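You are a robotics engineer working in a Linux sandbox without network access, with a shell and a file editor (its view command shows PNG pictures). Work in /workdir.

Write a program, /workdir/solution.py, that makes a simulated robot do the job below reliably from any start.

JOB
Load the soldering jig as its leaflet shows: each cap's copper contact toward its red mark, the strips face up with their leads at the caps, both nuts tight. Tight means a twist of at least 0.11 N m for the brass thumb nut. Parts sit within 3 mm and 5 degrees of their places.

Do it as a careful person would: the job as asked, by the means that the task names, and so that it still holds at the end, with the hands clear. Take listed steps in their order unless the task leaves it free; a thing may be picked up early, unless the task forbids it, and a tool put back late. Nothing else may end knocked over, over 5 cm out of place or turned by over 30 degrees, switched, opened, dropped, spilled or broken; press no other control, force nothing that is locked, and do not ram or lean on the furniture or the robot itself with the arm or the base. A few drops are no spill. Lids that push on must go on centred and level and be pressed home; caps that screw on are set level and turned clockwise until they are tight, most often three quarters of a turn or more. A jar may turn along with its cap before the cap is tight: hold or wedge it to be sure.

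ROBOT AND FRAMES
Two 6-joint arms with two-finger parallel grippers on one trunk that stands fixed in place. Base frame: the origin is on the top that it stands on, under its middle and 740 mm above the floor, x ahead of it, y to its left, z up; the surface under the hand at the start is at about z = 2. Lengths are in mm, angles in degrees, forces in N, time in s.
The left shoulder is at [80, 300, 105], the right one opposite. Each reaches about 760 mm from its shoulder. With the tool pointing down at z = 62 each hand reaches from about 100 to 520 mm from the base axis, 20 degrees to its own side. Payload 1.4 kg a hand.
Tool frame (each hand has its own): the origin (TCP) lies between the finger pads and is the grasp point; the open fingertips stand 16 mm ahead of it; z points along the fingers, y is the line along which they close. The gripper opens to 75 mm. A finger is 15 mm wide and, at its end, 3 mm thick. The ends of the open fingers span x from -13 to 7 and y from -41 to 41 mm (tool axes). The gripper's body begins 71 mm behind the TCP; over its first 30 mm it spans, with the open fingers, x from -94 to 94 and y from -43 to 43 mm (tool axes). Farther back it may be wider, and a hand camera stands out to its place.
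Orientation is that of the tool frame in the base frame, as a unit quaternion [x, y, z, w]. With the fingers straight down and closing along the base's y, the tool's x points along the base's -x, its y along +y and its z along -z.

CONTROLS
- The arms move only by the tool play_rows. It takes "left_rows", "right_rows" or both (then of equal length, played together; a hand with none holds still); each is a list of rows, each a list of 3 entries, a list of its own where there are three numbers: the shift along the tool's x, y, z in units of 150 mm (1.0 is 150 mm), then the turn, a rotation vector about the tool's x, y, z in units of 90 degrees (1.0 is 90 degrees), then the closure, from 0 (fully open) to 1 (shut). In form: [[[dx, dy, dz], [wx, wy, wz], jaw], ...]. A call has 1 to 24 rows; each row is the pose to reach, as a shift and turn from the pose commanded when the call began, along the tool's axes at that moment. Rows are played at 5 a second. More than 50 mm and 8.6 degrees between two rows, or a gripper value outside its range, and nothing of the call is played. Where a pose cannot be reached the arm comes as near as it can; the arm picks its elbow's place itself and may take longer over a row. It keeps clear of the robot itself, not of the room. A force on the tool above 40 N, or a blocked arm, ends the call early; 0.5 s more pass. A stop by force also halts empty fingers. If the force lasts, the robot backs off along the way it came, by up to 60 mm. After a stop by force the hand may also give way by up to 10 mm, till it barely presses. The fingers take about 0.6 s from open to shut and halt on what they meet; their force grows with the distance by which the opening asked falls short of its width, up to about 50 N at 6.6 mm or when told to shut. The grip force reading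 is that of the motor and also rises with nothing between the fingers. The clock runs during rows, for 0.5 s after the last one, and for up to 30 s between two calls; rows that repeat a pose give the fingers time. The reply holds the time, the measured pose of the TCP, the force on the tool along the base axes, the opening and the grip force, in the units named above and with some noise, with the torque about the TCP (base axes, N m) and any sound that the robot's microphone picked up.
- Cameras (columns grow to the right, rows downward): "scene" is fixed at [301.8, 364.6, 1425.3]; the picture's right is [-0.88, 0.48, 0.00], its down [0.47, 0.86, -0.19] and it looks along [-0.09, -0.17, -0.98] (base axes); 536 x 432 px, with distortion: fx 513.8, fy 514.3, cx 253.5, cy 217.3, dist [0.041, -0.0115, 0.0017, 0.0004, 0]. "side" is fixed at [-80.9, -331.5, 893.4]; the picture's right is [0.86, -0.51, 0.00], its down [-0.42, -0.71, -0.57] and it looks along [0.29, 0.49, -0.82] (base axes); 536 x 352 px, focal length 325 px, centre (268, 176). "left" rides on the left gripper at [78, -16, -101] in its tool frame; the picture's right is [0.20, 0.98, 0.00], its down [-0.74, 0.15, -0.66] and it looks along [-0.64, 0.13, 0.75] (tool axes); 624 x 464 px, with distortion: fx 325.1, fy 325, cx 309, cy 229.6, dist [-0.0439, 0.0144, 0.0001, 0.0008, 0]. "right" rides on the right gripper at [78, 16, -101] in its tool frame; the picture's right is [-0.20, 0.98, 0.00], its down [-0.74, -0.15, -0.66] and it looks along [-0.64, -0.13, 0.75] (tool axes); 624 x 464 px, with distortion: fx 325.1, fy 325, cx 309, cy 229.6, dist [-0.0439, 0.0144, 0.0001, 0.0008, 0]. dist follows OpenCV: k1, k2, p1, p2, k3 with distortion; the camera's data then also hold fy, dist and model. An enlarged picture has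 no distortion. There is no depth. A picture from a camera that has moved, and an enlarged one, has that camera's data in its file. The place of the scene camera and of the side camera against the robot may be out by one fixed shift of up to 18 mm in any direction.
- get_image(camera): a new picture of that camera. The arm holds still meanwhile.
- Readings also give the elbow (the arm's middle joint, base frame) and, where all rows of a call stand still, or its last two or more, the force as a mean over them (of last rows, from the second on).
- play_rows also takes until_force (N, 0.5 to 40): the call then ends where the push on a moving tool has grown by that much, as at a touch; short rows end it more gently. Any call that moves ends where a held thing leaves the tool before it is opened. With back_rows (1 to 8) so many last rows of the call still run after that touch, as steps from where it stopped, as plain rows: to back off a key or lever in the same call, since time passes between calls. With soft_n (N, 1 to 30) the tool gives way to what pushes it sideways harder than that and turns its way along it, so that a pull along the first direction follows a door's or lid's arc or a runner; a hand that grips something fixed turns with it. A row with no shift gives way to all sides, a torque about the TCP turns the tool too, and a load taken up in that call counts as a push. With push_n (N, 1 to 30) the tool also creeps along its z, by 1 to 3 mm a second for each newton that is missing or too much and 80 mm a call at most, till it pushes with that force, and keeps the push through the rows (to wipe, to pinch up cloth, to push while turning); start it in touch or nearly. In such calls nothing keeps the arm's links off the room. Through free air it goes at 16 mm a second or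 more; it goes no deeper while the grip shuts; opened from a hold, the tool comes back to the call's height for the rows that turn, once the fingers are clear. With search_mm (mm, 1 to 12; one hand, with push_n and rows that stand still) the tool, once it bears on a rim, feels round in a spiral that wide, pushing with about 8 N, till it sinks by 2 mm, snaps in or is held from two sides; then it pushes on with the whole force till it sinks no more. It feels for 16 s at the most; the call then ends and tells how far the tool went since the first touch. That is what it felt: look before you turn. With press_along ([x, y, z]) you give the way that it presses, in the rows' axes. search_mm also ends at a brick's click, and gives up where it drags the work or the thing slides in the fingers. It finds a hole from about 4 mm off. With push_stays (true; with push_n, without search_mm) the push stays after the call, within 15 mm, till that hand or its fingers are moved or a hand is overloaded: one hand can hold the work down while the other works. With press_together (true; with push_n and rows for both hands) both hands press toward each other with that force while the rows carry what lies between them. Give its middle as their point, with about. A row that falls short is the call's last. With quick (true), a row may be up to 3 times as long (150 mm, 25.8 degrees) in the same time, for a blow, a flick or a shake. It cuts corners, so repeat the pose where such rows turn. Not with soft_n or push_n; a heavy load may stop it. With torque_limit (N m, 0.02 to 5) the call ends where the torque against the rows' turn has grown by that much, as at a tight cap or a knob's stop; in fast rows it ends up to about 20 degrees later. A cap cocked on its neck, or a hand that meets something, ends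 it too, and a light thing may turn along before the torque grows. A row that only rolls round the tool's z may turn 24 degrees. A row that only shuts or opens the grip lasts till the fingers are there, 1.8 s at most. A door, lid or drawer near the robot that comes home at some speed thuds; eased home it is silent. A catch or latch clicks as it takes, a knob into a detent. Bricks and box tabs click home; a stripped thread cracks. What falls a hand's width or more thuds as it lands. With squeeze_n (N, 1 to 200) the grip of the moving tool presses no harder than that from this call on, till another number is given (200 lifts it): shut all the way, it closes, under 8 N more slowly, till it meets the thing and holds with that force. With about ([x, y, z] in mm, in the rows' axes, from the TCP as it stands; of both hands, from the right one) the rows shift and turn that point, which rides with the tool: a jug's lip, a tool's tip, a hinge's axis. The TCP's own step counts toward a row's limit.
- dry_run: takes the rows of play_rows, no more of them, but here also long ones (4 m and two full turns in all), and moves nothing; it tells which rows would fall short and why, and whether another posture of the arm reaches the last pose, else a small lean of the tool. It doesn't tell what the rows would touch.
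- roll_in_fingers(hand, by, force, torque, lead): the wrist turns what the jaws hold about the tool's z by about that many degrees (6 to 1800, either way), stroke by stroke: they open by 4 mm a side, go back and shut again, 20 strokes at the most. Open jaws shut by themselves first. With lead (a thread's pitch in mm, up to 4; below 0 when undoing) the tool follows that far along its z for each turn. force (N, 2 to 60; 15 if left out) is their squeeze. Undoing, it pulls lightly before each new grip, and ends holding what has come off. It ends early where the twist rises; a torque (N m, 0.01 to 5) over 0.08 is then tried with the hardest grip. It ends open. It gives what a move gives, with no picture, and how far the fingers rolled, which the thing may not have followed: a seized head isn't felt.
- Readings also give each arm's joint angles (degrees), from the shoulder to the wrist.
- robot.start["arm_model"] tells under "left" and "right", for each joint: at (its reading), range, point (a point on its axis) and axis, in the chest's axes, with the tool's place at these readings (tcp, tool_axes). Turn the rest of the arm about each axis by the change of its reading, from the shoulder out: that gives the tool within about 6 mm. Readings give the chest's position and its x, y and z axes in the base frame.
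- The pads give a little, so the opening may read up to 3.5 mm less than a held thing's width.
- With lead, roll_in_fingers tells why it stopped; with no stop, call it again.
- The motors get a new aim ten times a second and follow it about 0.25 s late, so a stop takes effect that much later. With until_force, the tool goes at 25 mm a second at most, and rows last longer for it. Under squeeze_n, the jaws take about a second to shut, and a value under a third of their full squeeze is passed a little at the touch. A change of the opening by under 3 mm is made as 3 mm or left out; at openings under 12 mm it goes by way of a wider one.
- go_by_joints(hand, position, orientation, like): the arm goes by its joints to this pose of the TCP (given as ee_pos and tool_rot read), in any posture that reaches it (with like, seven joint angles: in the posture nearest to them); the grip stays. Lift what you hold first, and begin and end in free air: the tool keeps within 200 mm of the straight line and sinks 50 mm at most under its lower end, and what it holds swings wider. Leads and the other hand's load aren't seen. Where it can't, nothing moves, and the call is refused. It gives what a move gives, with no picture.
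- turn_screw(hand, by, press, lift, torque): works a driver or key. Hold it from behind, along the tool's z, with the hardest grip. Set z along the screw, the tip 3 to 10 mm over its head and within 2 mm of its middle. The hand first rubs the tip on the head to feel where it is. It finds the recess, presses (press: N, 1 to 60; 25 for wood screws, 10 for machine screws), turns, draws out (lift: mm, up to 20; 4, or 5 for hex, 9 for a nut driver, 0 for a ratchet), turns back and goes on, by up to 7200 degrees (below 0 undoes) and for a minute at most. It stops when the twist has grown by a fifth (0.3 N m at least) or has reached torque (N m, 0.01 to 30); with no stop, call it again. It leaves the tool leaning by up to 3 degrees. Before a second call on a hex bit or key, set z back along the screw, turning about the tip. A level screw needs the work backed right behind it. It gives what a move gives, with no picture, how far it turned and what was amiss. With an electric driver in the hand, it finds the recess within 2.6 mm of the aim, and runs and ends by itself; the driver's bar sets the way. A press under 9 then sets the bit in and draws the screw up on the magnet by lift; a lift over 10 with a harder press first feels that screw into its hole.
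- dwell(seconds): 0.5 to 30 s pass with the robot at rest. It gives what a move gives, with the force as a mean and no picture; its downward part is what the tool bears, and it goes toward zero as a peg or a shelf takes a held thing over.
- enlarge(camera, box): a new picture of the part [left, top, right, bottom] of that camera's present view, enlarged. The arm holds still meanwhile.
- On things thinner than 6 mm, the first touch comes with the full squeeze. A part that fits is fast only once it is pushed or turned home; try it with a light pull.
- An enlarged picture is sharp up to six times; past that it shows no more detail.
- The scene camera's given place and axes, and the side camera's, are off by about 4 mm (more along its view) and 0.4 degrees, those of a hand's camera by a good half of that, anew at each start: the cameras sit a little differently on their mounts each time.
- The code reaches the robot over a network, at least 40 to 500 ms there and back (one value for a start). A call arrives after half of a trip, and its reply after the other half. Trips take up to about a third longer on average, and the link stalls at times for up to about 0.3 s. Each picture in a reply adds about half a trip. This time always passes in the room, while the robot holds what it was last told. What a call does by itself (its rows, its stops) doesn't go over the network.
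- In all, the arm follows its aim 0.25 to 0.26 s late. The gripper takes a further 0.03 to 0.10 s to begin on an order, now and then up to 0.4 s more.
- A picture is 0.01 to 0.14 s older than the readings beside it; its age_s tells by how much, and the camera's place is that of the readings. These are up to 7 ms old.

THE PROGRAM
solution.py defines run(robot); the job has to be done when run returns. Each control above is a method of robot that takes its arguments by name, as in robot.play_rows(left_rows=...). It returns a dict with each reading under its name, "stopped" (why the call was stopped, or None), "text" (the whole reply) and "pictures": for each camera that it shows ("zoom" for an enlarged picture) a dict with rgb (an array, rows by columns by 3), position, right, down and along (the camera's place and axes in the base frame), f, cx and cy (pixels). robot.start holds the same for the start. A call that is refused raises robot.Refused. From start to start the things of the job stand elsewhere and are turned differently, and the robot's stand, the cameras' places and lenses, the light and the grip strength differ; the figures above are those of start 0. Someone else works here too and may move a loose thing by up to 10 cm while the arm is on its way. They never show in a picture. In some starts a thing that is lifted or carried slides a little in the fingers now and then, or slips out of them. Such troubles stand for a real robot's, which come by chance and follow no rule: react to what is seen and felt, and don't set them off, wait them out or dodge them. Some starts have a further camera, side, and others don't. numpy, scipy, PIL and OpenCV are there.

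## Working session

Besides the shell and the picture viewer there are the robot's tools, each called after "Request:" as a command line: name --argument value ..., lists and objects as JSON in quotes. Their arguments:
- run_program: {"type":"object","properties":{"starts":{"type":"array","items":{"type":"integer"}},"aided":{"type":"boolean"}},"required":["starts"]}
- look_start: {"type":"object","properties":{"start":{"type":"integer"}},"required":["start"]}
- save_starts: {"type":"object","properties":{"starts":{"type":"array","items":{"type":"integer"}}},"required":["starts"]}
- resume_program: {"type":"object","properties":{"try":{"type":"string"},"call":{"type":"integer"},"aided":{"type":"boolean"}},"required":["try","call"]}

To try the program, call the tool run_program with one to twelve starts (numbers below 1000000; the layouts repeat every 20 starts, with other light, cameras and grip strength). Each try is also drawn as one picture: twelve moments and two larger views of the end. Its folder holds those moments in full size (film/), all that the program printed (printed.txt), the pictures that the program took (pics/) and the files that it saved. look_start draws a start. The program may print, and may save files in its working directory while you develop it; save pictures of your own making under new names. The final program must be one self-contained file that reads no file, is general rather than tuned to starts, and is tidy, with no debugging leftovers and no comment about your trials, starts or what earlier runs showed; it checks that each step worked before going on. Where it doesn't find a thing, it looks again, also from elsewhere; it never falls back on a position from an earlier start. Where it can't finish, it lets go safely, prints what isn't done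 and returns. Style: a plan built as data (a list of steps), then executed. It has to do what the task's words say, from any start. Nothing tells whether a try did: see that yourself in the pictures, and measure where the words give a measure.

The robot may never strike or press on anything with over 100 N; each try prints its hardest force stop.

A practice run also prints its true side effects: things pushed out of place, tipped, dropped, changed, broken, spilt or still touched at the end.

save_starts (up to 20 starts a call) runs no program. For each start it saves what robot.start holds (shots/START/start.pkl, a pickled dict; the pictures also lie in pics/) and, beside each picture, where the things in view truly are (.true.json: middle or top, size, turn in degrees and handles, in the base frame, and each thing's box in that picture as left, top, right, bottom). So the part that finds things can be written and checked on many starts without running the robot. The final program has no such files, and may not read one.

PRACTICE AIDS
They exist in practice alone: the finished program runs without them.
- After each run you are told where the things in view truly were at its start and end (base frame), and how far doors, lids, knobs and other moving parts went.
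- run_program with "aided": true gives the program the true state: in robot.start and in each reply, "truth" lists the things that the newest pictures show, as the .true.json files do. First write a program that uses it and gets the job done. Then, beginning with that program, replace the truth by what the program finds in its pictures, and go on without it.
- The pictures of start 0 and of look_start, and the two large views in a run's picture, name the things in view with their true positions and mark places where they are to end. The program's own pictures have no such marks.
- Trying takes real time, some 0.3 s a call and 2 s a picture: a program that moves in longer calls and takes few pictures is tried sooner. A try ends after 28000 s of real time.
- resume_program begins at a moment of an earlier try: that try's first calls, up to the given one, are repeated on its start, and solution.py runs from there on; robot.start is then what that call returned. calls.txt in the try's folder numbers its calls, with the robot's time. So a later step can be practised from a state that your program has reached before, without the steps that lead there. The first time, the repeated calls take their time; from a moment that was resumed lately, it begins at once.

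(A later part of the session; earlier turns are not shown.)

Request:
run_program --starts '[0,2,4,5,7,8,10,14,16,17]' --aided true

```text
start 0: the program ran to its end; ended at 1314 s after 695 calls; force stops 0; side effects: jig nut2 is still touched; picture: runs/027_start0/film.png
truly, at the start (base frame, mm): blue switch cap middle [200.0, 445.0, 8.0], turned -156.0 degrees; short led strip middle [259.0, -114.0, 27.0], turned 180.0 degrees; blue switch cap middle [201.0, 519.0, 8.0], turned 29.0 degrees; short led strip middle [259.0, -145.0, 27.0], turned 180.0 degrees; blue switch cap middle [279.0, 451.0, 8.0], turned 150.0 degrees; short led strip middle [259.0, -176.0, 27.0], turned 180.0 degrees; blue switch cap middle [296.0, 547.0, 8.0], turned 127.0 degrees; short led strip middle [259.0, -207.0, 27.0], turned 180.0 degrees; blue switch cap middle [503.0, 451.0, 8.0], turned 47.0 degrees; short led strip middle [259.0, -238.0, 27.0], turned 180.0 degrees; keeper plate middle [350.0, 346.0, 13.0], turned -3.0 degrees; pressure bar middle [158.0, -35.0, 9.0], turned -88.0 degrees; brass thumb nut middle [367.0, -42.0, 9.0], turned -167.0 degrees; brass thumb nut middle [430.0, -183.0, 9.0], turned 161.0 degrees; scrap tray middle [265.0, -420.0, 16.0], turned -87.0 degrees; jig leaflet middle [546.0, 74.0, 135.0], turned -86.0 degrees
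truly, at the end (base frame, mm): blue switch cap middle [205.0, 88.0, 20.0], turned 180.0 degrees; short led strip middle [297.0, 244.0, 28.0], turned -180.0 degrees; blue switch cap middle [205.0, 36.0, 20.0], turned 179.0 degrees; short led strip middle [297.0, 192.0, 28.0], turned 180.0 degrees; blue switch cap middle [205.0, 140.0, 20.0], turned -180.0 degrees; short led strip middle [296.0, 140.0, 28.0], turned 180.0 degrees; blue switch cap middle [205.0, 192.0, 20.0], turned -180.0 degrees; short led strip middle [296.0, 88.0, 28.0], turned -180.0 degrees; blue switch cap middle [205.0, 244.0, 20.0], turned -180.0 degrees; short led strip middle [296.0, 36.0, 28.0], turned -180.0 degrees; keeper plate middle [198.0, 139.0, 28.0], turned -90.0 degrees; pressure bar middle [259.0, 140.0, 38.0], turned -90.0 degrees; brass thumb nut middle [259.0, 275.0, 46.0], turned 96.0 degrees; brass thumb nut middle [258.0, 5.0, 58.0], turned 164.0 degrees; jig leaflet middle [546.0, 74.0, 135.0], turned -86.0 degrees; reflector middle [275.0, -580.0, 144.0], turned -90.0 degrees
[659 1042] TROUBLE nut the left arm stopped: stopped in row 4 (left hand): the held thing left the tool; the commanded pose is now the measured one
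Trying again: the left arm stopped: stopped in row 4 (left hand): the held thing left the tool; the commanded pose is now the measured one
[677 1075] TROUBLE nut the left arm stopped: stopped in row 1 (left hand): the held thing left the tool; the commanded pose is now the measured one
Trying again: the left arm stopped: stopped in row 1 (left hand): the held thing left the tool; the commanded pose is now the measured one
[695 1108] TROUBLE nut the fingers missed the nut
[695 1108] Traceback (most recent call last):
  File "solution.py", line 1862, in run
    step(w, *arguments)
    ~~~~^^^^^^^^^^^^^^^
  File "solution.py", line 1714, in screw
    stage(worker, arm, nut, yaws)
    ~~~~~^^^^^^^^^^^^^^^^^^^^^^^^
  File "solution.py", line 1692, in run_down
    if worker.stroke(arm, nut, yaws, 20, SNUG) < np.inf and nut.pose[2, 3] < BAR_TOP + 2.5:
       ~~~~~~~~~~~~~^^^^^^^^^^^^^^^^^^^^^^^^^^
  File "solution.py", line 1624, in stroke
    raise Trouble("the fingers missed the nut")
<run_path>.Trouble: the fingers missed the nut

start 2: the program ran to its end; ended at 94 s after 59 calls; force stops 0; side effects: none; picture: runs/027_start2/film.png
truly, at the start (base frame, mm): blue switch cap middle [198.0, 478.0, 8.0], turned -90.0 degrees; short led strip middle [309.0, -64.0, 27.0], turned 180.0 degrees; blue switch cap middle [193.0, 611.0, 8.0], turned -39.0 degrees; short led strip middle [309.0, -95.0, 27.0], turned 180.0 degrees; blue switch cap middle [393.0, 508.0, 8.0], turned -172.0 degrees; short led strip middle [309.0, -126.0, 27.0], turned 180.0 degrees; blue switch cap middle [271.0, 588.0, 8.0], turned 13.0 degrees; short led strip middle [309.0, -157.0, 27.0], turned 180.0 degrees; blue switch cap middle [561.0, 498.0, 8.0], turned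 -151.0 degrees; short led strip middle [309.0, -188.0, 27.0], turned 180.0 degrees; keeper plate middle [384.0, 418.0, 13.0], turned 0.0 degrees; pressure bar middle [291.0, -233.0, 9.0], turned -1.0 degrees; brass thumb nut middle [470.0, -136.0, 9.0], turned 91.0 degrees; brass thumb nut middle [553.0, -162.0, 9.0], turned -32.0 degrees; scrap tray middle [315.0, -370.0, 16.0], turned -87.0 degrees; reflector middle [325.0, -530.0, 144.0], turned -90.0 degrees
truly, at the end (base frame, mm): blue switch cap middle [198.0, 478.0, 8.0], turned -90.0 degrees; short led strip middle [309.0, -64.0, 27.0], turned 180.0 degrees; blue switch cap middle [193.0, 611.0, 8.0], turned -39.0 degrees; short led strip middle [309.0, -95.0, 27.0], turned 180.0 degrees; blue switch cap middle [393.0, 508.0, 8.0], turned -172.0 degrees; short led strip middle [309.0, -126.0, 27.0], turned 180.0 degrees; blue switch cap middle [271.0, 588.0, 8.0], turned 13.0 degrees; short led strip middle [309.0, -157.0, 27.0], turned 180.0 degrees; blue switch cap middle [561.0, 498.0, 8.0], turned -151.0 degrees; short led strip middle [309.0, -188.0, 27.0], turned 180.0 degrees; keeper plate middle [384.0, 418.0, 13.0], turned 0.0 degrees; pressure bar middle [291.0, -233.0, 9.0], turned -1.0 degrees; brass thumb nut middle [470.0, -136.0, 9.0], turned 91.0 degrees; brass thumb nut middle [553.0, -162.0, 9.0], turned -32.0 degrees; reflector middle [325.0, -530.0, 144.0], turned -90.0 degrees; lens bezel middle [325.0, -530.0, 142.0], turned -90.0 degrees
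[59   84] Traceback (most recent call last):
  File "solution.py", line 1862, in run
    step(w, *arguments)
    ~~~~^^^^^^^^^^^^^^^
  File "solution.py", line 1653, in get_ready
    worker.calibrate(arm)
    ~~~~~~~~~~~~~~~~^^^^^
  File "solution.py", line 1393, in calibrate
    self.travel(arm, hand, heights=(115, 140))
    ~~~~~~~~~~~^^^^^^^^^^^^^^^^^^^^^^^^^^^^^^^
  File "solution.py", line 1347, in travel
    arm.follow(route_to(arm, hand, room, round(arm.width), load, **options))
               ~~~~~~~~^^^^^^^^^^^^^^^^^^^^^^^^^^^^^^^^^^^^^^^^^^^^^^^^^^^^
  File "solution.py", line 1297, in route_to
    raise Trouble(f"the {arm.side} arm has no clear way")
<run_path>.Trouble: the left arm has no clear way

start 4: the program ran to its end; ended at 2031 s after 930 calls; force stops 0; side effects: none; picture: runs/027_start4/film.png
truly, at the start (base frame, mm): blue switch cap middle [198.0, 437.0, 8.0], turned -154.0 degrees; short led strip middle [259.0, -114.0, 27.0], turned 180.0 degrees; blue switch cap middle [145.0, 517.0, 8.0], turned 65.0 degrees; short led strip middle [259.0, -145.0, 27.0], turned 180.0 degrees; blue switch cap middle [274.0, 424.0, 8.0], turned 169.0 degrees; short led strip middle [259.0, -176.0, 27.0], turned 180.0 degrees; blue switch cap middle [247.0, 519.0, 8.0], turned -129.0 degrees; short led strip middle [259.0, -207.0, 27.0], turned 180.0 degrees; blue switch cap middle [369.0, 440.0, 8.0], turned 121.0 degrees; short led strip middle [259.0, -238.0, 27.0], turned 180.0 degrees; keeper plate middle [315.0, 355.0, 13.0], turned 0.0 degrees; pressure bar middle [311.0, -39.0, 9.0], turned -1.0 degrees; brass thumb nut middle [382.0, -164.0, 9.0], turned 109.0 degrees; brass thumb nut middle [446.0, -117.0, 9.0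], turned -19.0 degrees; scrap tray middle [265.0, -420.0, 16.0], turned -87.0 degrees; jig leaflet middle [584.0, 140.0, 135.0], turned -90.0 degrees
truly, at the end (base frame, mm): blue switch cap middle [205.0, 36.0, 20.0], turned 180.0 degrees; short led strip middle [296.0, 244.0, 28.0], turned -180.0 degrees; blue switch cap middle [205.0, 140.0, 20.0], turned 180.0 degrees; short led strip middle [296.0, 192.0, 28.0], turned -180.0 degrees; blue switch cap middle [205.0, 192.0, 20.0], turned 180.0 degrees; short led strip middle [296.0, 140.0, 28.0], turned -180.0 degrees; blue switch cap middle [205.0, 88.0, 20.0], turned 179.0 degrees; short led strip middle [297.0, 88.0, 28.0], turned -180.0 degrees; blue switch cap middle [205.0, 244.0, 20.0], turned -180.0 degrees; short led strip middle [297.0, 36.0, 28.0], turned -180.0 degrees; keeper plate middle [198.0, 140.0, 28.0], turned -90.0 degrees; pressure bar middle [258.0, 140.0, 34.0], turned -90.0 degrees; brass thumb nut middle [259.0, 275.0, 47.0], turned 108.0 degrees; brass thumb nut middle [259.0, 5.0, 49.0], turned -100.0 degrees; reflector middle [275.0, -580.0, 144.0], turned -90.0 degrees; lens bezel middle [275.0, -580.0, 142.0], turned -90.0 degrees
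[809 1527] TROUBLE nut a nut does not get tight
Trying again: a nut does not get tight
[930 1787] ALL DONE

start 5: the program ran to its end; ended at 1942 s after 963 calls; force stops 0; side effects: jig bar is still touched; picture: runs/027_start5/film.png
truly, at the start (base frame, mm): blue switch cap middle [236.0, 286.0, 8.0], turned 116.0 degrees; short led strip middle [310.0, -264.0, 27.0], turned 180.0 degrees; blue switch cap middle [192.0, 379.0, 8.0], turned -113.0 degrees; short led strip middle [310.0, -295.0, 27.0], turned 180.0 degrees; blue switch cap middle [363.0, 301.0, 8.0], turned 178.0 degrees; short led strip middle [310.0, -326.0, 27.0], turned 180.0 degrees; blue switch cap middle [277.0, 392.0, 8.0], turned 67.0 degrees; short led strip middle [310.0, -357.0, 27.0], turned 180.0 degrees; blue switch cap middle [449.0, 329.0, 8.0], turned -77.0 degrees; short led strip middle [310.0, -388.0, 27.0], turned 180.0 degrees; keeper plate middle [365.0, 205.0, 13.0], turned 0.0 degrees; pressure bar middle [346.0, -202.0, 9.0], turned 8.0 degrees; brass thumb nut middle [498.0, -279.0, 9.0], turned 81.0 degrees; brass thumb nut middle [599.0, -342.0, 9.0], turned 120.0 degrees; scrap tray middle [315.0, -570.0, 16.0], turned -87.0 degrees; carton of jig spares middle [580.0, 580.0, 50.0], turned -87.0 degrees
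truly, at the end (base frame, mm): blue switch cap middle [255.0, -10.0, 20.0], turned -180.0 degrees; short led strip middle [347.0, 42.0, 28.0], turned -180.0 degrees; blue switch cap middle [255.0, 42.0, 20.0], turned 179.0 degrees; short led strip middle [347.0, -10.0, 28.0], turned -180.0 degrees; blue switch cap middle [255.0, -62.0, 20.0], turned -180.0 degrees; short led strip middle [347.0, 94.0, 28.0], turned -180.0 degrees; blue switch cap middle [255.0, 94.0, 20.0], turned 179.0 degrees; short led strip middle [347.0, -62.0, 28.0], turned 180.0 degrees; blue switch cap middle [255.0, -114.0, 20.0], turned 180.0 degrees; short led strip middle [347.0, -114.0, 28.0], turned -180.0 degrees; keeper plate middle [248.0, -11.0, 28.0], turned -90.0 degrees; pressure bar middle [308.0, -10.0, 37.0], turned 90.0 degrees; brass thumb nut middle [309.0, 125.0, 46.0], turned 68.0 degrees; brass thumb nut middle [309.0, -144.0, 56.0], turned 25.0 degrees; jig leaflet middle [634.0, -10.0, 135.0], turned -90.0 degrees; scrap tray middle [315.0, -570.0, 16.0], turned -87.0 degrees
Trying again: the left arm stopped: stopped in row 6 (left hand): the held thing left the tool; the commanded pose is now the measured one
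[156  219] TROUBLE cap the left arm stopped: stopped in row 6 (left hand): the held thing left the tool; the commanded pose is now the measured one
Trying again: the cap is not where it was
[187  241] TROUBLE cap the cap is not where it was
[876 1570] TROUBLE nut the fingers missed the nut
Trying again: the fingers missed the nut
[909 1668] TROUBLE nut the fingers missed the nut
Trying again: the fingers missed the nut
[963 1838] TROUBLE nut the fingers missed the nut
[963 1838] Traceback (most recent call last):
  File "solution.py", line 1862, in run
    step(w, *arguments)
    ~~~~^^^^^^^^^^^^^^^
  File "solution.py", line 1714, in screw
    stage(worker, arm, nut, yaws)
    ~~~~~^^^^^^^^^^^^^^^^^^^^^^^^
  File "solution.py", line 1703, in tighten
    run_down(worker, arm, nut, yaws)
    ~~~~~~~~^^^^^^^^^^^^^^^^^^^^^^^^
  File "solution.py", line 1692, in run_down
    if worker.stroke(arm, nut, yaws, 20, SNUG) < np.inf and nut.pose[2, 3] < BAR_TOP + 2.5:
       ~~~~~~~~~~~~~^^^^^^^^^^^^^^^^^^^^^^^^^^
  File "solution.py", line 1624, in stroke
    raise Trouble("the fingers missed the nut")
<run_path>.Trouble: the fingers missed the nut

start 7: the program ran to its end; ended at 80 s after 58 calls; force stops 0; side effects: none; picture: runs/027_start7/film.png
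truly, at the start (base frame, mm): blue switch cap middle [251.0, 300.0, 8.0], turned -176.0 degrees; short led strip middle [309.0, -264.0, 27.0], turned 180.0 degrees; blue switch cap middle [202.0, 372.0, 8.0], turned -77.0 degrees; short led strip middle [309.0, -295.0, 27.0], turned 180.0 degrees; blue switch cap middle [317.0, 316.0, 8.0], turned 180.0 degrees; short led strip middle [309.0, -326.0, 27.0], turned 180.0 degrees; blue switch cap middle [324.0, 400.0, 8.0], turned -89.0 degrees; short led strip middle [309.0, -357.0, 27.0], turned 180.0 degrees; blue switch cap middle [396.0, 316.0, 8.0], turned -40.0 degrees; short led strip middle [309.0, -388.0, 27.0], turned 180.0 degrees; keeper plate middle [359.0, 202.0, 13.0], turned 1.0 degrees; pressure bar middle [361.0, -186.0, 9.0], turned -2.0 degrees; brass thumb nut middle [560.0, -246.0, 9.0], turned 58.0 degrees; brass thumb nut middle [576.0, -361.0, 9.0], turned -82.0 degrees; scrap tray middle [315.0, -570.0, 16.0], turned -87.0 degrees; carton of jig spares middle [580.0, 580.0, 50.0], turned -87.0 degrees
truly, at the end (base frame, mm): blue switch cap middle [251.0, 300.0, 8.0], turned -176.0 degrees; short led strip middle [309.0, -264.0, 27.0], turned 180.0 degrees; blue switch cap middle [202.0, 372.0, 8.0], turned -77.0 degrees; short led strip middle [309.0, -295.0, 27.0], turned 180.0 degrees; blue switch cap middle [317.0, 316.0, 8.0], turned 180.0 degrees; short led strip middle [309.0, -326.0, 27.0], turned 180.0 degrees; blue switch cap middle [324.0, 400.0, 8.0], turned -89.0 degrees; short led strip middle [309.0, -357.0, 27.0], turned 180.0 degrees; blue switch cap middle [396.0, 316.0, 8.0], turned -40.0 degrees; short led strip middle [309.0, -388.0, 27.0], turned 180.0 degrees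; keeper plate middle [359.0, 202.0, 13.0], turned 1.0 degrees; pressure bar middle [361.0, -186.0, 9.0], turned -2.0 degrees; brass thumb nut middle [560.0, -246.0, 9.0], turned 58.0 degrees; brass thumb nut middle [576.0, -361.0, 9.0], turned -82.0 degrees; scrap tray middle [315.0, -570.0, 16.0], turned -87.0 degrees; lens bezel middle [325.0, -730.0, 142.0], turned -90.0 degrees
[58   72] Traceback (most recent call last):
  File "solution.py", line 1862, in run
    step(w, *arguments)
    ~~~~^^^^^^^^^^^^^^^
  File "solution.py", line 1653, in get_ready
    worker.calibrate(arm)
    ~~~~~~~~~~~~~~~~^^^^^
  File "solution.py", line 1393, in calibrate
    self.travel(arm, hand, heights=(115, 140))
    ~~~~~~~~~~~^^^^^^^^^^^^^^^^^^^^^^^^^^^^^^^
  File "solution.py", line 1347, in travel
    arm.follow(route_to(arm, hand, room, round(arm.width), load, **options))
               ~~~~~~~~^^^^^^^^^^^^^^^^^^^^^^^^^^^^^^^^^^^^^^^^^^^^^^^^^^^^
  File "solution.py", line 1297, in route_to
    raise Trouble(f"the {arm.side} arm has no clear way")
<run_path>.Trouble: the left arm has no clear way

start 8: the program ran to its end; ended at 1458 s after 760 calls; force stops 0; side effects: jig nut2 is still touched; picture: runs/027_start8/film.png
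truly, at the start (base frame, mm): blue switch cap middle [190.0, 440.0, 8.0], turned -150.0 degrees; short led strip middle [259.0, -114.0, 27.0], turned 180.0 degrees; blue switch cap middle [236.0, 514.0, 8.0], turned 150.0 degrees; short led strip middle [259.0, -145.0, 27.0], turned 180.0 degrees; blue switch cap middle [270.0, 438.0, 8.0], turned 170.0 degrees; short led strip middle [259.0, -176.0, 27.0], turned 180.0 degrees; blue switch cap middle [371.0, 442.0, 8.0], turned -75.0 degrees; short led strip middle [259.0, -207.0, 27.0], turned 180.0 degrees; blue switch cap middle [526.0, 436.0, 8.0], turned -106.0 degrees; short led strip middle [259.0, -238.0, 27.0], turned 180.0 degrees; keeper plate middle [310.0, 353.0, 13.0], turned -3.0 degrees; pressure bar middle [315.0, -58.0, 9.0], turned 0.0 degrees; brass thumb nut middle [409.0, -123.0, 9.0], turned -120.0 degrees; brass thumb nut middle [591.0, -219.0, 9.0], turned 164.0 degrees; scrap tray middle [265.0, -420.0, 16.0], turned -87.0 degrees; jig leaflet middle [579.0, 128.0, 135.0], turned -89.0 degrees
truly, at the end (base frame, mm): blue switch cap middle [205.0, 36.0, 20.0], turned 179.0 degrees; short led strip middle [297.0, 244.0, 28.0], turned -180.0 degrees; blue switch cap middle [205.0, 192.0, 20.0], turned -180.0 degrees; short led strip middle [296.0, 192.0, 28.0], turned 180.0 degrees; blue switch cap middle [205.0, 140.0, 20.0], turned 180.0 degrees; short led strip middle [296.0, 140.0, 28.0], turned -180.0 degrees; blue switch cap middle [205.0, 88.0, 20.0], turned 180.0 degrees; short led strip middle [297.0, 36.0, 28.0], turned -180.0 degrees; blue switch cap middle [205.0, 244.0, 20.0], turned 179.0 degrees; short led strip middle [297.0, 88.0, 28.0], turned -180.0 degrees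; keeper plate middle [199.0, 140.0, 28.0], turned -90.0 degrees; pressure bar middle [258.0, 140.0, 38.0], turned -90.0 degrees; brass thumb nut middle [259.0, 275.0, 46.0], turned 69.0 degrees; brass thumb nut middle [258.0, 5.0, 58.0], turned -43.0 degrees; reflector middle [275.0, -580.0, 144.0], turned -90.0 degrees; lens bezel middle [275.0, -580.0, 142.0], turned -90.0 degrees
Trying again: the right arm has no clear way
[550  774] TROUBLE nut the right arm has no clear way
Trying again: the right arm has no clear way
[564  787] TROUBLE nut the right arm has no clear way
[724 1119] TROUBLE nut the left arm stopped: stopped in row 1 (left hand): the held thing left the tool; the commanded pose is now the measured one
Trying again: the left arm stopped: stopped in row 1 (left hand): the held thing left the tool; the commanded pose is now the measured one
[742 1157] TROUBLE nut the left arm stopped: stopped in row 1 (left hand): the held thing left the tool; the commanded pose is now the measured one
Trying again: the left arm stopped: stopped in row 1 (left hand): the held thing left the tool; the commanded pose is now the measured one
[760 1192] TROUBLE nut the left arm stopped: stopped in row 1 (left hand): the held thing left the tool; the commanded pose is now the measured one
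[760 1192] Traceback (most recent call last):
  File "solution.py", line 1862, in run
    step(w, *arguments)
    ~~~~^^^^^^^^^^^^^^^
  File "solution.py", line 1714, in screw
    stage(worker, arm, nut, yaws)
    ~~~~~^^^^^^^^^^^^^^^^^^^^^^^^
  File "solution.py", line 1692, in run_down
    if worker.stroke(arm, nut, yaws, 20, SNUG) < np.inf and nut.pose[2, 3] < BAR_TOP + 2.5:
       ~~~~~~~~~~~~~^^^^^^^^^^^^^^^^^^^^^^^^^^
  File "solution.py", line 1622, in stroke
    arm.set_opening(0, squeeze)
    ~~~~~~~~~~~~~~~^^^^^^^^^^^^
  File "solution.py", line 783, in set_opening
    self.play([self.aim] * (2 if width else 5), squeeze_n=squeeze)
    ~~~~~~~~~^^^^^^^^^^^^^^^^^^^^^^^^^^^^^^^^^^^^^^^^^^^^^^^^^^^^^
  File "solution.py", line 712, in play
    raise Stopped(f"the {self.side} arm stopped: {self.reply['stopped'] or 'out of reach'}")
<run_path>.Stopped: the left arm stopped: stopped in row 1 (left hand): the held thing left the tool; the commanded pose is now the measured one

start 10: the program ran to its end; ended at 2327 s after 1072 calls; force stops 0; side effects: jig bar is still touched; jig nut2 does not stay where it was left; picture: runs/027_start10/film.png
truly, at the start (base frame, mm): blue switch cap middle [240.0, 390.0, 8.0], turned -150.0 degrees; short led strip middle [309.0, -164.0, 27.0], turned 180.0 degrees; blue switch cap middle [238.0, 503.0, 8.0], turned 99.0 degrees; short led strip middle [309.0, -195.0, 27.0], turned 180.0 degrees; blue switch cap middle [305.0, 385.0, 8.0], turned 179.0 degrees; short led strip middle [309.0, -226.0, 27.0], turned 180.0 degrees; blue switch cap middle [324.0, 451.0, 8.0], turned -124.0 degrees; short led strip middle [309.0, -257.0, 27.0], turned 180.0 degrees; blue switch cap middle [512.0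, 395.0, 8.0], turned -62.0 degrees; short led strip middle [309.0, -288.0, 27.0], turned 180.0 degrees; keeper plate middle [371.0, 300.0, 13.0], turned 1.0 degrees; pressure bar middle [470.0, 59.0, 9.0], turned 88.0 degrees; brass thumb nut middle [456.0, -178.0, 9.0], turned -73.0 degrees; brass thumb nut middle [522.0, -197.0, 9.0], turned -69.0 degrees; scrap tray middle [315.0, -470.0, 16.0], turned -87.0 degrees; jig leaflet middle [634.0, 90.0, 135.0], turned -90.0 degrees
truly, at the end (base frame, mm): blue switch cap middle [255.0, 90.0, 20.0], turned 180.0 degrees; short led strip middle [347.0, 194.0, 28.0], turned -180.0 degrees; blue switch cap middle [255.0, 194.0, 20.0], turned 180.0 degrees; short led strip middle [347.0, 38.0, 28.0], turned -180.0 degrees; blue switch cap middle [255.0, -14.0, 20.0], turned 179.0 degrees; short led strip middle [346.0, 142.0, 28.0], turned -180.0 degrees; blue switch cap middle [255.0, 38.0, 20.0], turned -180.0 degrees; short led strip middle [347.0, -14.0, 28.0], turned -180.0 degrees; blue switch cap middle [255.0, 142.0, 20.0], turned 180.0 degrees; short led strip middle [346.0, 90.0, 28.0], turned -180.0 degrees; keeper plate middle [248.0, 90.0, 28.0], turned -90.0 degrees; pressure bar middle [309.0, 90.0, 37.0], turned 90.0 degrees; brass thumb nut middle [309.0, 225.0, 46.0], turned -112.0 degrees; brass thumb nut middle [309.0, -45.0, 55.0], turned -54.0 degrees; jig leaflet middle [634.0, 90.0, 135.0], turned -90.0 degrees; scrap tray middle [315.0, -470.0, 16.0], turned -87.0 degrees
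Trying again: the nut is not where it was
[590  773] TROUBLE nut the nut is not where it was
[867 1567] TROUBLE nut a nut does not get tight
Trying again: a nut does not get tight
[972 1977] TROUBLE nut a nut does not get tight
Trying again: a nut does not get tight
[1072 2337] TROUBLE nut a nut does not get tight
[1072 2337] Traceback (most recent call last):
  File "solution.py", line 1862, in run
    step(w, *arguments)
    ~~~~^^^^^^^^^^^^^^^
  File "solution.py", line 1714, in screw
    stage(worker, arm, nut, yaws)
    ~~~~~^^^^^^^^^^^^^^^^^^^^^^^^
  File "solution.py", line 1704, in tighten
    raise Trouble("a nut does not get tight")
<run_path>.Trouble: a nut does not get tight

start 14: the program ran to its end; ended at 1211 s after 922 calls; force stops 0; side effects: none; picture: runs/027_start14/film.png
truly, at the start (base frame, mm): blue switch cap middle [398.0, 327.0, 8.0], turned 65.0 degrees; short led strip middle [309.0, -214.0, 27.0], turned 180.0 degrees; blue switch cap middle [226.0, 352.0, 8.0], turned 16.0 degrees; short led strip middle [309.0, -245.0, 27.0], turned 180.0 degrees; blue switch cap middle [299.0, 351.0, 8.0], turned 147.0 degrees; short led strip middle [309.0, -276.0, 27.0], turned 180.0 degrees; blue switch cap middle [303.0, 442.0, 8.0], turned 13.0 degrees; short led strip middle [309.0, -307.0, 27.0], turned 180.0 degrees; blue switch cap middle [557.0, 353.0, 8.0], turned 54.0 degrees; short led strip middle [309.0, -338.0, 27.0], turned 180.0 degrees; keeper plate middle [361.0, 240.0, 13.0], turned 4.0 degrees; pressure bar middle [313.0, -390.0, 9.0], turned 17.0 degrees; brass thumb nut middle [464.0, -207.0, 9.0], turned -74.0 degrees; brass thumb nut middle [577.0, -212.0, 9.0], turned 138.0 degrees;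 scrap tray middle [315.0, -520.0, 16.0], turned -87.0 degrees; jig leaflet middle [630.0, 56.0, 135.0], turned -89.0 degrees
truly, at the end (base frame, mm): blue switch cap middle [255.0, -64.0, 20.0], turned 178.0 degrees; short led strip middle [309.0, -214.0, 27.0], turned 180.0 degrees; blue switch cap middle [259.0, 144.0, 23.0], turned -175.0 degrees; short led strip middle [309.0, -245.0, 27.0], turned 180.0 degrees; blue switch cap middle [255.0, 40.0, 20.0], turned -179.0 degrees; short led strip middle [309.0, -276.0, 27.0], turned 180.0 degrees; blue switch cap middle [259.0, 94.0, 23.0], turned -178.0 degrees; short led strip middle [309.0, -307.0, 27.0], turned 180.0 degrees; blue switch cap middle [557.0, 353.0, 8.0], turned 54.0 degrees; short led strip middle [309.0, -338.0, 27.0], turned 180.0 degrees; keeper plate middle [361.0, 240.0, 13.0], turned 4.0 degrees; pressure bar middle [313.0, -390.0, 9.0], turned 17.0 degrees; brass thumb nut middle [464.0, -207.0, 9.0], turned -74.0 degrees; brass thumb nut middle [577.0, -212.0, 9.0], turned 138.0 degrees; scrap tray middle [315.0, -520.0, 16.0], turned -87.0 degrees
Trying again: the jig was not felt where it was seen
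[116  158] TROUBLE cap the jig was not felt where it was seen
Trying again: the jig was not felt where it was seen
[179  236] TROUBLE cap the jig was not felt where it was seen
Trying again: the cap is not where it was
[223  282] TROUBLE cap the cap is not where it was
Trying again: the cap is not where it was
[252  306] TROUBLE cap the cap is not where it was
Trying again: the jig was not felt where it was seen
[302  366] TROUBLE cap the jig was not felt where it was seen
Trying again: the cap is not where it was
[371  461] TROUBLE cap the cap is not where it was
Trying again: the cap is not where it was
[425  533] TROUBLE cap the cap is not where it was
Trying again: the cap is not where it was
[453  557] TROUBLE cap the cap is not where it was
Trying again: the cap is not where it was
[485  585] TROUBLE cap the cap is not where it was
Trying again: the cap is not where it was
[514  609] TROUBLE cap the cap is not where it was
Trying again: the cap is not where it was
[616  747] TROUBLE cap the cap is not where it was
Trying again: the cap is not where it was
[641  765] TROUBLE cap the cap is not where it was
Trying again: the cap is not where it was
[671  789] TROUBLE cap the cap is not where it was
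Trying again: the cap is not where it was
[697  809] TROUBLE cap the cap is not where it was
Trying again: the cap is not where it was
[726  835] TROUBLE cap the cap is not where it was
Trying again: the cap is not where it was
[752  860] TROUBLE cap the cap is not where it was
Trying again: the cap is not where it was
[777  881] TROUBLE cap the cap is not where it was
Trying again: the cap is not where it was
[804  906] TROUBLE cap the cap is not where it was
Trying again: the cap is not where it was
[869  986] TROUBLE cap the cap is not where it was
Trying again: the cap is not where it was
[898 1009] TROUBLE cap the cap is not where it was
[922 1026] Traceback (most recent call last):
  File "solution.py", line 1862, in run
    step(w, *arguments)
    ~~~~^^^^^^^^^^^^^^^
  File "solution.py", line 1687, in load
    raise Trouble(f"too many tries with a {kind.name} failed")
<run_path>.Trouble: too many tries with a cap failed

start 16: the program ran to its end; ended at 1323 s after 862 calls; force stops 0; side effects: none; picture: runs/027_start16/film.png
truly, at the start (base frame, mm): blue switch cap middle [249.0, 392.0, 8.0], turned -147.0 degrees; short led strip middle [309.0, -164.0, 27.0], turned 180.0 degrees; blue switch cap middle [230.0, 513.0, 8.0], turned 7.0 degrees; short led strip middle [309.0, -195.0, 27.0], turned 180.0 degrees; blue switch cap middle [323.0, 400.0, 8.0], turned 168.0 degrees; short led strip middle [309.0, -226.0, 27.0], turned 180.0 degrees; blue switch cap middle [422.0, 477.0, 8.0], turned -145.0 degrees; short led strip middle [309.0, -257.0, 27.0], turned 180.0 degrees; blue switch cap middle [466.0, 388.0, 8.0], turned 128.0 degrees; short led strip middle [309.0, -288.0, 27.0], turned 180.0 degrees; keeper plate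 middle [365.0, 305.0, 13.0], turned 0.0 degrees; pressure bar middle [363.0, -117.0, 9.0], turned -5.0 degrees; brass thumb nut middle [502.0, -200.0, 9.0], turned -45.0 degrees; brass thumb nut middle [569.0, -212.0, 9.0], turned 41.0 degrees; scrap tray middle [315.0, -470.0, 16.0], turned -87.0 degrees; jig leaflet middle [631.0, 84.0, 135.0], turned -92.0 degrees
truly, at the end (base frame, mm): blue switch cap middle [255.0, 90.0, 20.0], turned 180.0 degrees; short led strip middle [347.0, 90.0, 28.0], turned 180.0 degrees; blue switch cap middle [255.0, -14.0, 20.0], turned 178.0 degrees; short led strip middle [346.0, 38.0, 28.0], turned -180.0 degrees; blue switch cap middle [255.0, 142.0, 20.0], turned 179.0 degrees; short led strip middle [346.0, 194.0, 28.0], turned 180.0 degrees; blue switch cap middle [255.0, 38.0, 20.0], turned -180.0 degrees; short led strip middle [347.0, -14.0, 28.0], turned -180.0 degrees; blue switch cap middle [255.0, 194.0, 20.0], turned -180.0 degrees; short led strip middle [346.0, 142.0, 28.0], turned -180.0 degrees; keeper plate middle [249.0, 90.0, 28.0], turned -90.0 degrees; pressure bar middle [309.0, 90.0, 34.0], turned 90.0 degrees; brass thumb nut middle [355.0, -102.0, 9.0], turned 132.0 degrees; brass thumb nut middle [309.0, 225.0, 53.0], turned 5.0 degrees; jig leaflet middle [631.0, 84.0, 135.0], turned -92.0 degrees; scrap tray middle [315.0, -470.0, 16.0], turned -87.0 degrees
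Trying again: the nut is not where it was
[543  737] TROUBLE nut the nut is not where it was
Trying again: the nut is not where it was
[562  754] TROUBLE nut the nut is not where it was
Trying again: the nut is not where it was
[584  774] TROUBLE nut the nut is not where it was
Trying again: the nut is not where it was
[603  793] TROUBLE nut the nut is not where it was
Trying again: the nut is not where it was
[622  813] TROUBLE nut the nut is not where it was
Trying again: the nut is not where it was
[641  835] TROUBLE nut the nut is not where it was
Trying again: the fingers met something beside the nut
[668  864] TROUBLE nut the fingers met something beside the nut
Trying again: the nut is not where it was
[687  885] TROUBLE nut the nut is not where it was
Trying again: the nut is not where it was
[769  994] TROUBLE nut the nut is not where it was
Trying again: the nut is not where it was
[790 1013] TROUBLE nut the nut is not where it was
Trying again: the nut is not where it was
[808 1030] TROUBLE nut the nut is not where it was
Trying again: the nut is not where it was
[826 1046] TROUBLE nut the nut is not where it was
[862 1084] Traceback (most recent call last):
  File "solution.py", line 1862, in run
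    step(w, *arguments)
    ~~~~^^^^^^^^^^^^^^^
  File "solution.py", line 1687, in load
    raise Trouble(f"too many tries with a {kind.name} failed")
<run_path>.Trouble: too many tries with a nut failed

start 17: the program ran to its end; ended at 2260 s after 1519 calls; force stops 0; side effects: none; picture: runs/027_start17/film.png
truly, at the start (base frame, mm): blue switch cap middle [251.0, 391.0, 8.0], turned -156.0 degrees; short led strip middle [309.0, -164.0, 27.0], turned 180.0 degrees; blue switch cap middle [244.0, 461.0, 8.0], turned 140.0 degrees; short led strip middle [309.0, -195.0, 27.0], turned 180.0 degrees; blue switch cap middle [321.0, 412.0, 8.0], turned 174.0 degrees; short led strip middle [309.0, -226.0, 27.0], turned 180.0 degrees; blue switch cap middle [480.0, 436.0, 8.0], turned 75.0 degrees; short led strip middle [309.0, -257.0, 27.0], turned 180.0 degrees; blue switch cap middle [401.0, 382.0, 8.0], turned 123.0 degrees; short led strip middle [309.0, -288.0, 27.0], turned 180.0 degrees; keeper plate middle [286.0, 283.0, 13.0], turned 3.0 degrees; pressure bar middle [502.0, -45.0, 9.0], turned -89.0 degrees; brass thumb nut middle [378.0, -124.0, 9.0], turned 99.0 degrees; brass thumb nut middle [481.0, -234.0, 9.0], turned -79.0 degrees; scrap tray middle [315.0, -470.0, 16.0], turned -87.0 degrees; jig leaflet middle [626.0, 98.0, 135.0], turned -89.0 degrees
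truly, at the end (base frame, mm): blue switch cap middle [255.0, -14.0, 20.0], turned 180.0 degrees; short led strip middle [346.0, 142.0, 28.0], turned 180.0 degrees; blue switch cap middle [255.0, 90.0, 20.0], turned -180.0 degrees; short led strip middle [349.0, 11.0, 32.0], turned -180.0 degrees; blue switch cap middle [255.0, 38.0, 20.0], turned -180.0 degrees; short led strip middle [347.0, 194.0, 28.0], turned -180.0 degrees; blue switch cap middle [255.0, 194.0, 20.0], turned 180.0 degrees; short led strip middle [273.0, -240.0, 28.0], turned -179.0 degrees; blue switch cap middle [255.0, 142.0, 20.0], turned -180.0 degrees; short led strip middle [294.0, -279.0, 23.0], turned -178.0 degrees; keeper plate middle [248.0, 89.0, 28.0], turned -90.0 degrees; pressure bar middle [502.0, -45.0, 9.0], turned -89.0 degrees; brass thumb nut middle [378.0, -124.0, 9.0], turned 99.0 degrees; brass thumb nut middle [481.0, -234.0, 9.0], turned -79.0 degrees; jig leaflet middle [626.0, 98.0, 135.0], turned -89.0 degrees
g was not felt where it was seen
[513  689] TROUBLE strip the jig was not felt where it was seen
Trying again: the jig was not felt where it was seen
[571  746] TROUBLE strip the jig was not felt where it was seen
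Trying again: the jig was not felt where it was seen
[628  805] TROUBLE strip the jig was not felt where it was seen
Trying again: the jig was not felt where it was seen
[685  873] TROUBLE strip the jig was not felt where it was seen
Trying again: the jig was not felt where it was seen
[742  938] TROUBLE strip the jig was not felt where it was seen
Trying again: the jig was not felt where it was seen
[799 1005] TROUBLE strip the jig was not felt where it was seen
Trying again: the jig was not felt where it was seen
[856 1060] TROUBLE strip the jig was not felt where it was seen
Trying again: the jig was not felt where it was seen
[913 1115] TROUBLE strip the jig was not felt where it was seen
Trying again: the jig was not felt where it was seen
[970 1173] TROUBLE strip the jig was not felt where it was seen
Trying again: the jig was not felt where it was seen
[1025 1226] TROUBLE strip the jig was not felt where it was seen
Trying again: the jig was not felt where it was seen
[1081 1279] TROUBLE strip the jig was not felt where it was seen
Trying again: the jig was not felt where it was seen
[1139 1348] TROUBLE strip the jig was not felt where it was seen
Trying again: the jig was not felt where it was seen
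[1195 1413] TROUBLE strip the jig was not felt where it was seen
Trying again: the jig was not felt where it was seen
[1250 1471] TROUBLE strip the jig was not felt where it was seen
Trying again: the strip lies otherwise than it did
[1283 1503] TROUBLE strip the strip lies otherwise than it did
Trying again: the strip lies otherwise than it did
[1304 1517] TROUBLE strip the strip lies otherwise than it did
Trying again: the jig was not felt where it was seen
[1345 1555] TROUBLE strip the jig was not felt where it was seen
Trying again: the jig was not felt where it was seen
[1402 1614] TROUBLE strip the jig was not felt where it was seen
Trying again: the jig was not felt where it was seen
[1460 1682] TROUBLE strip the jig was not felt where it was seen
[1519 1750] Traceback (most recent call last):
  File "solution.py", line 1862, in run
    step(w, *arguments)
    ~~~~^^^^^^^^^^^^^^^
  File "solution.py", line 1687, in load
    raise Trouble(f"too many tries with a {kind.name} failed")
<run_path>.Trouble: too many tries with a strip failed
```

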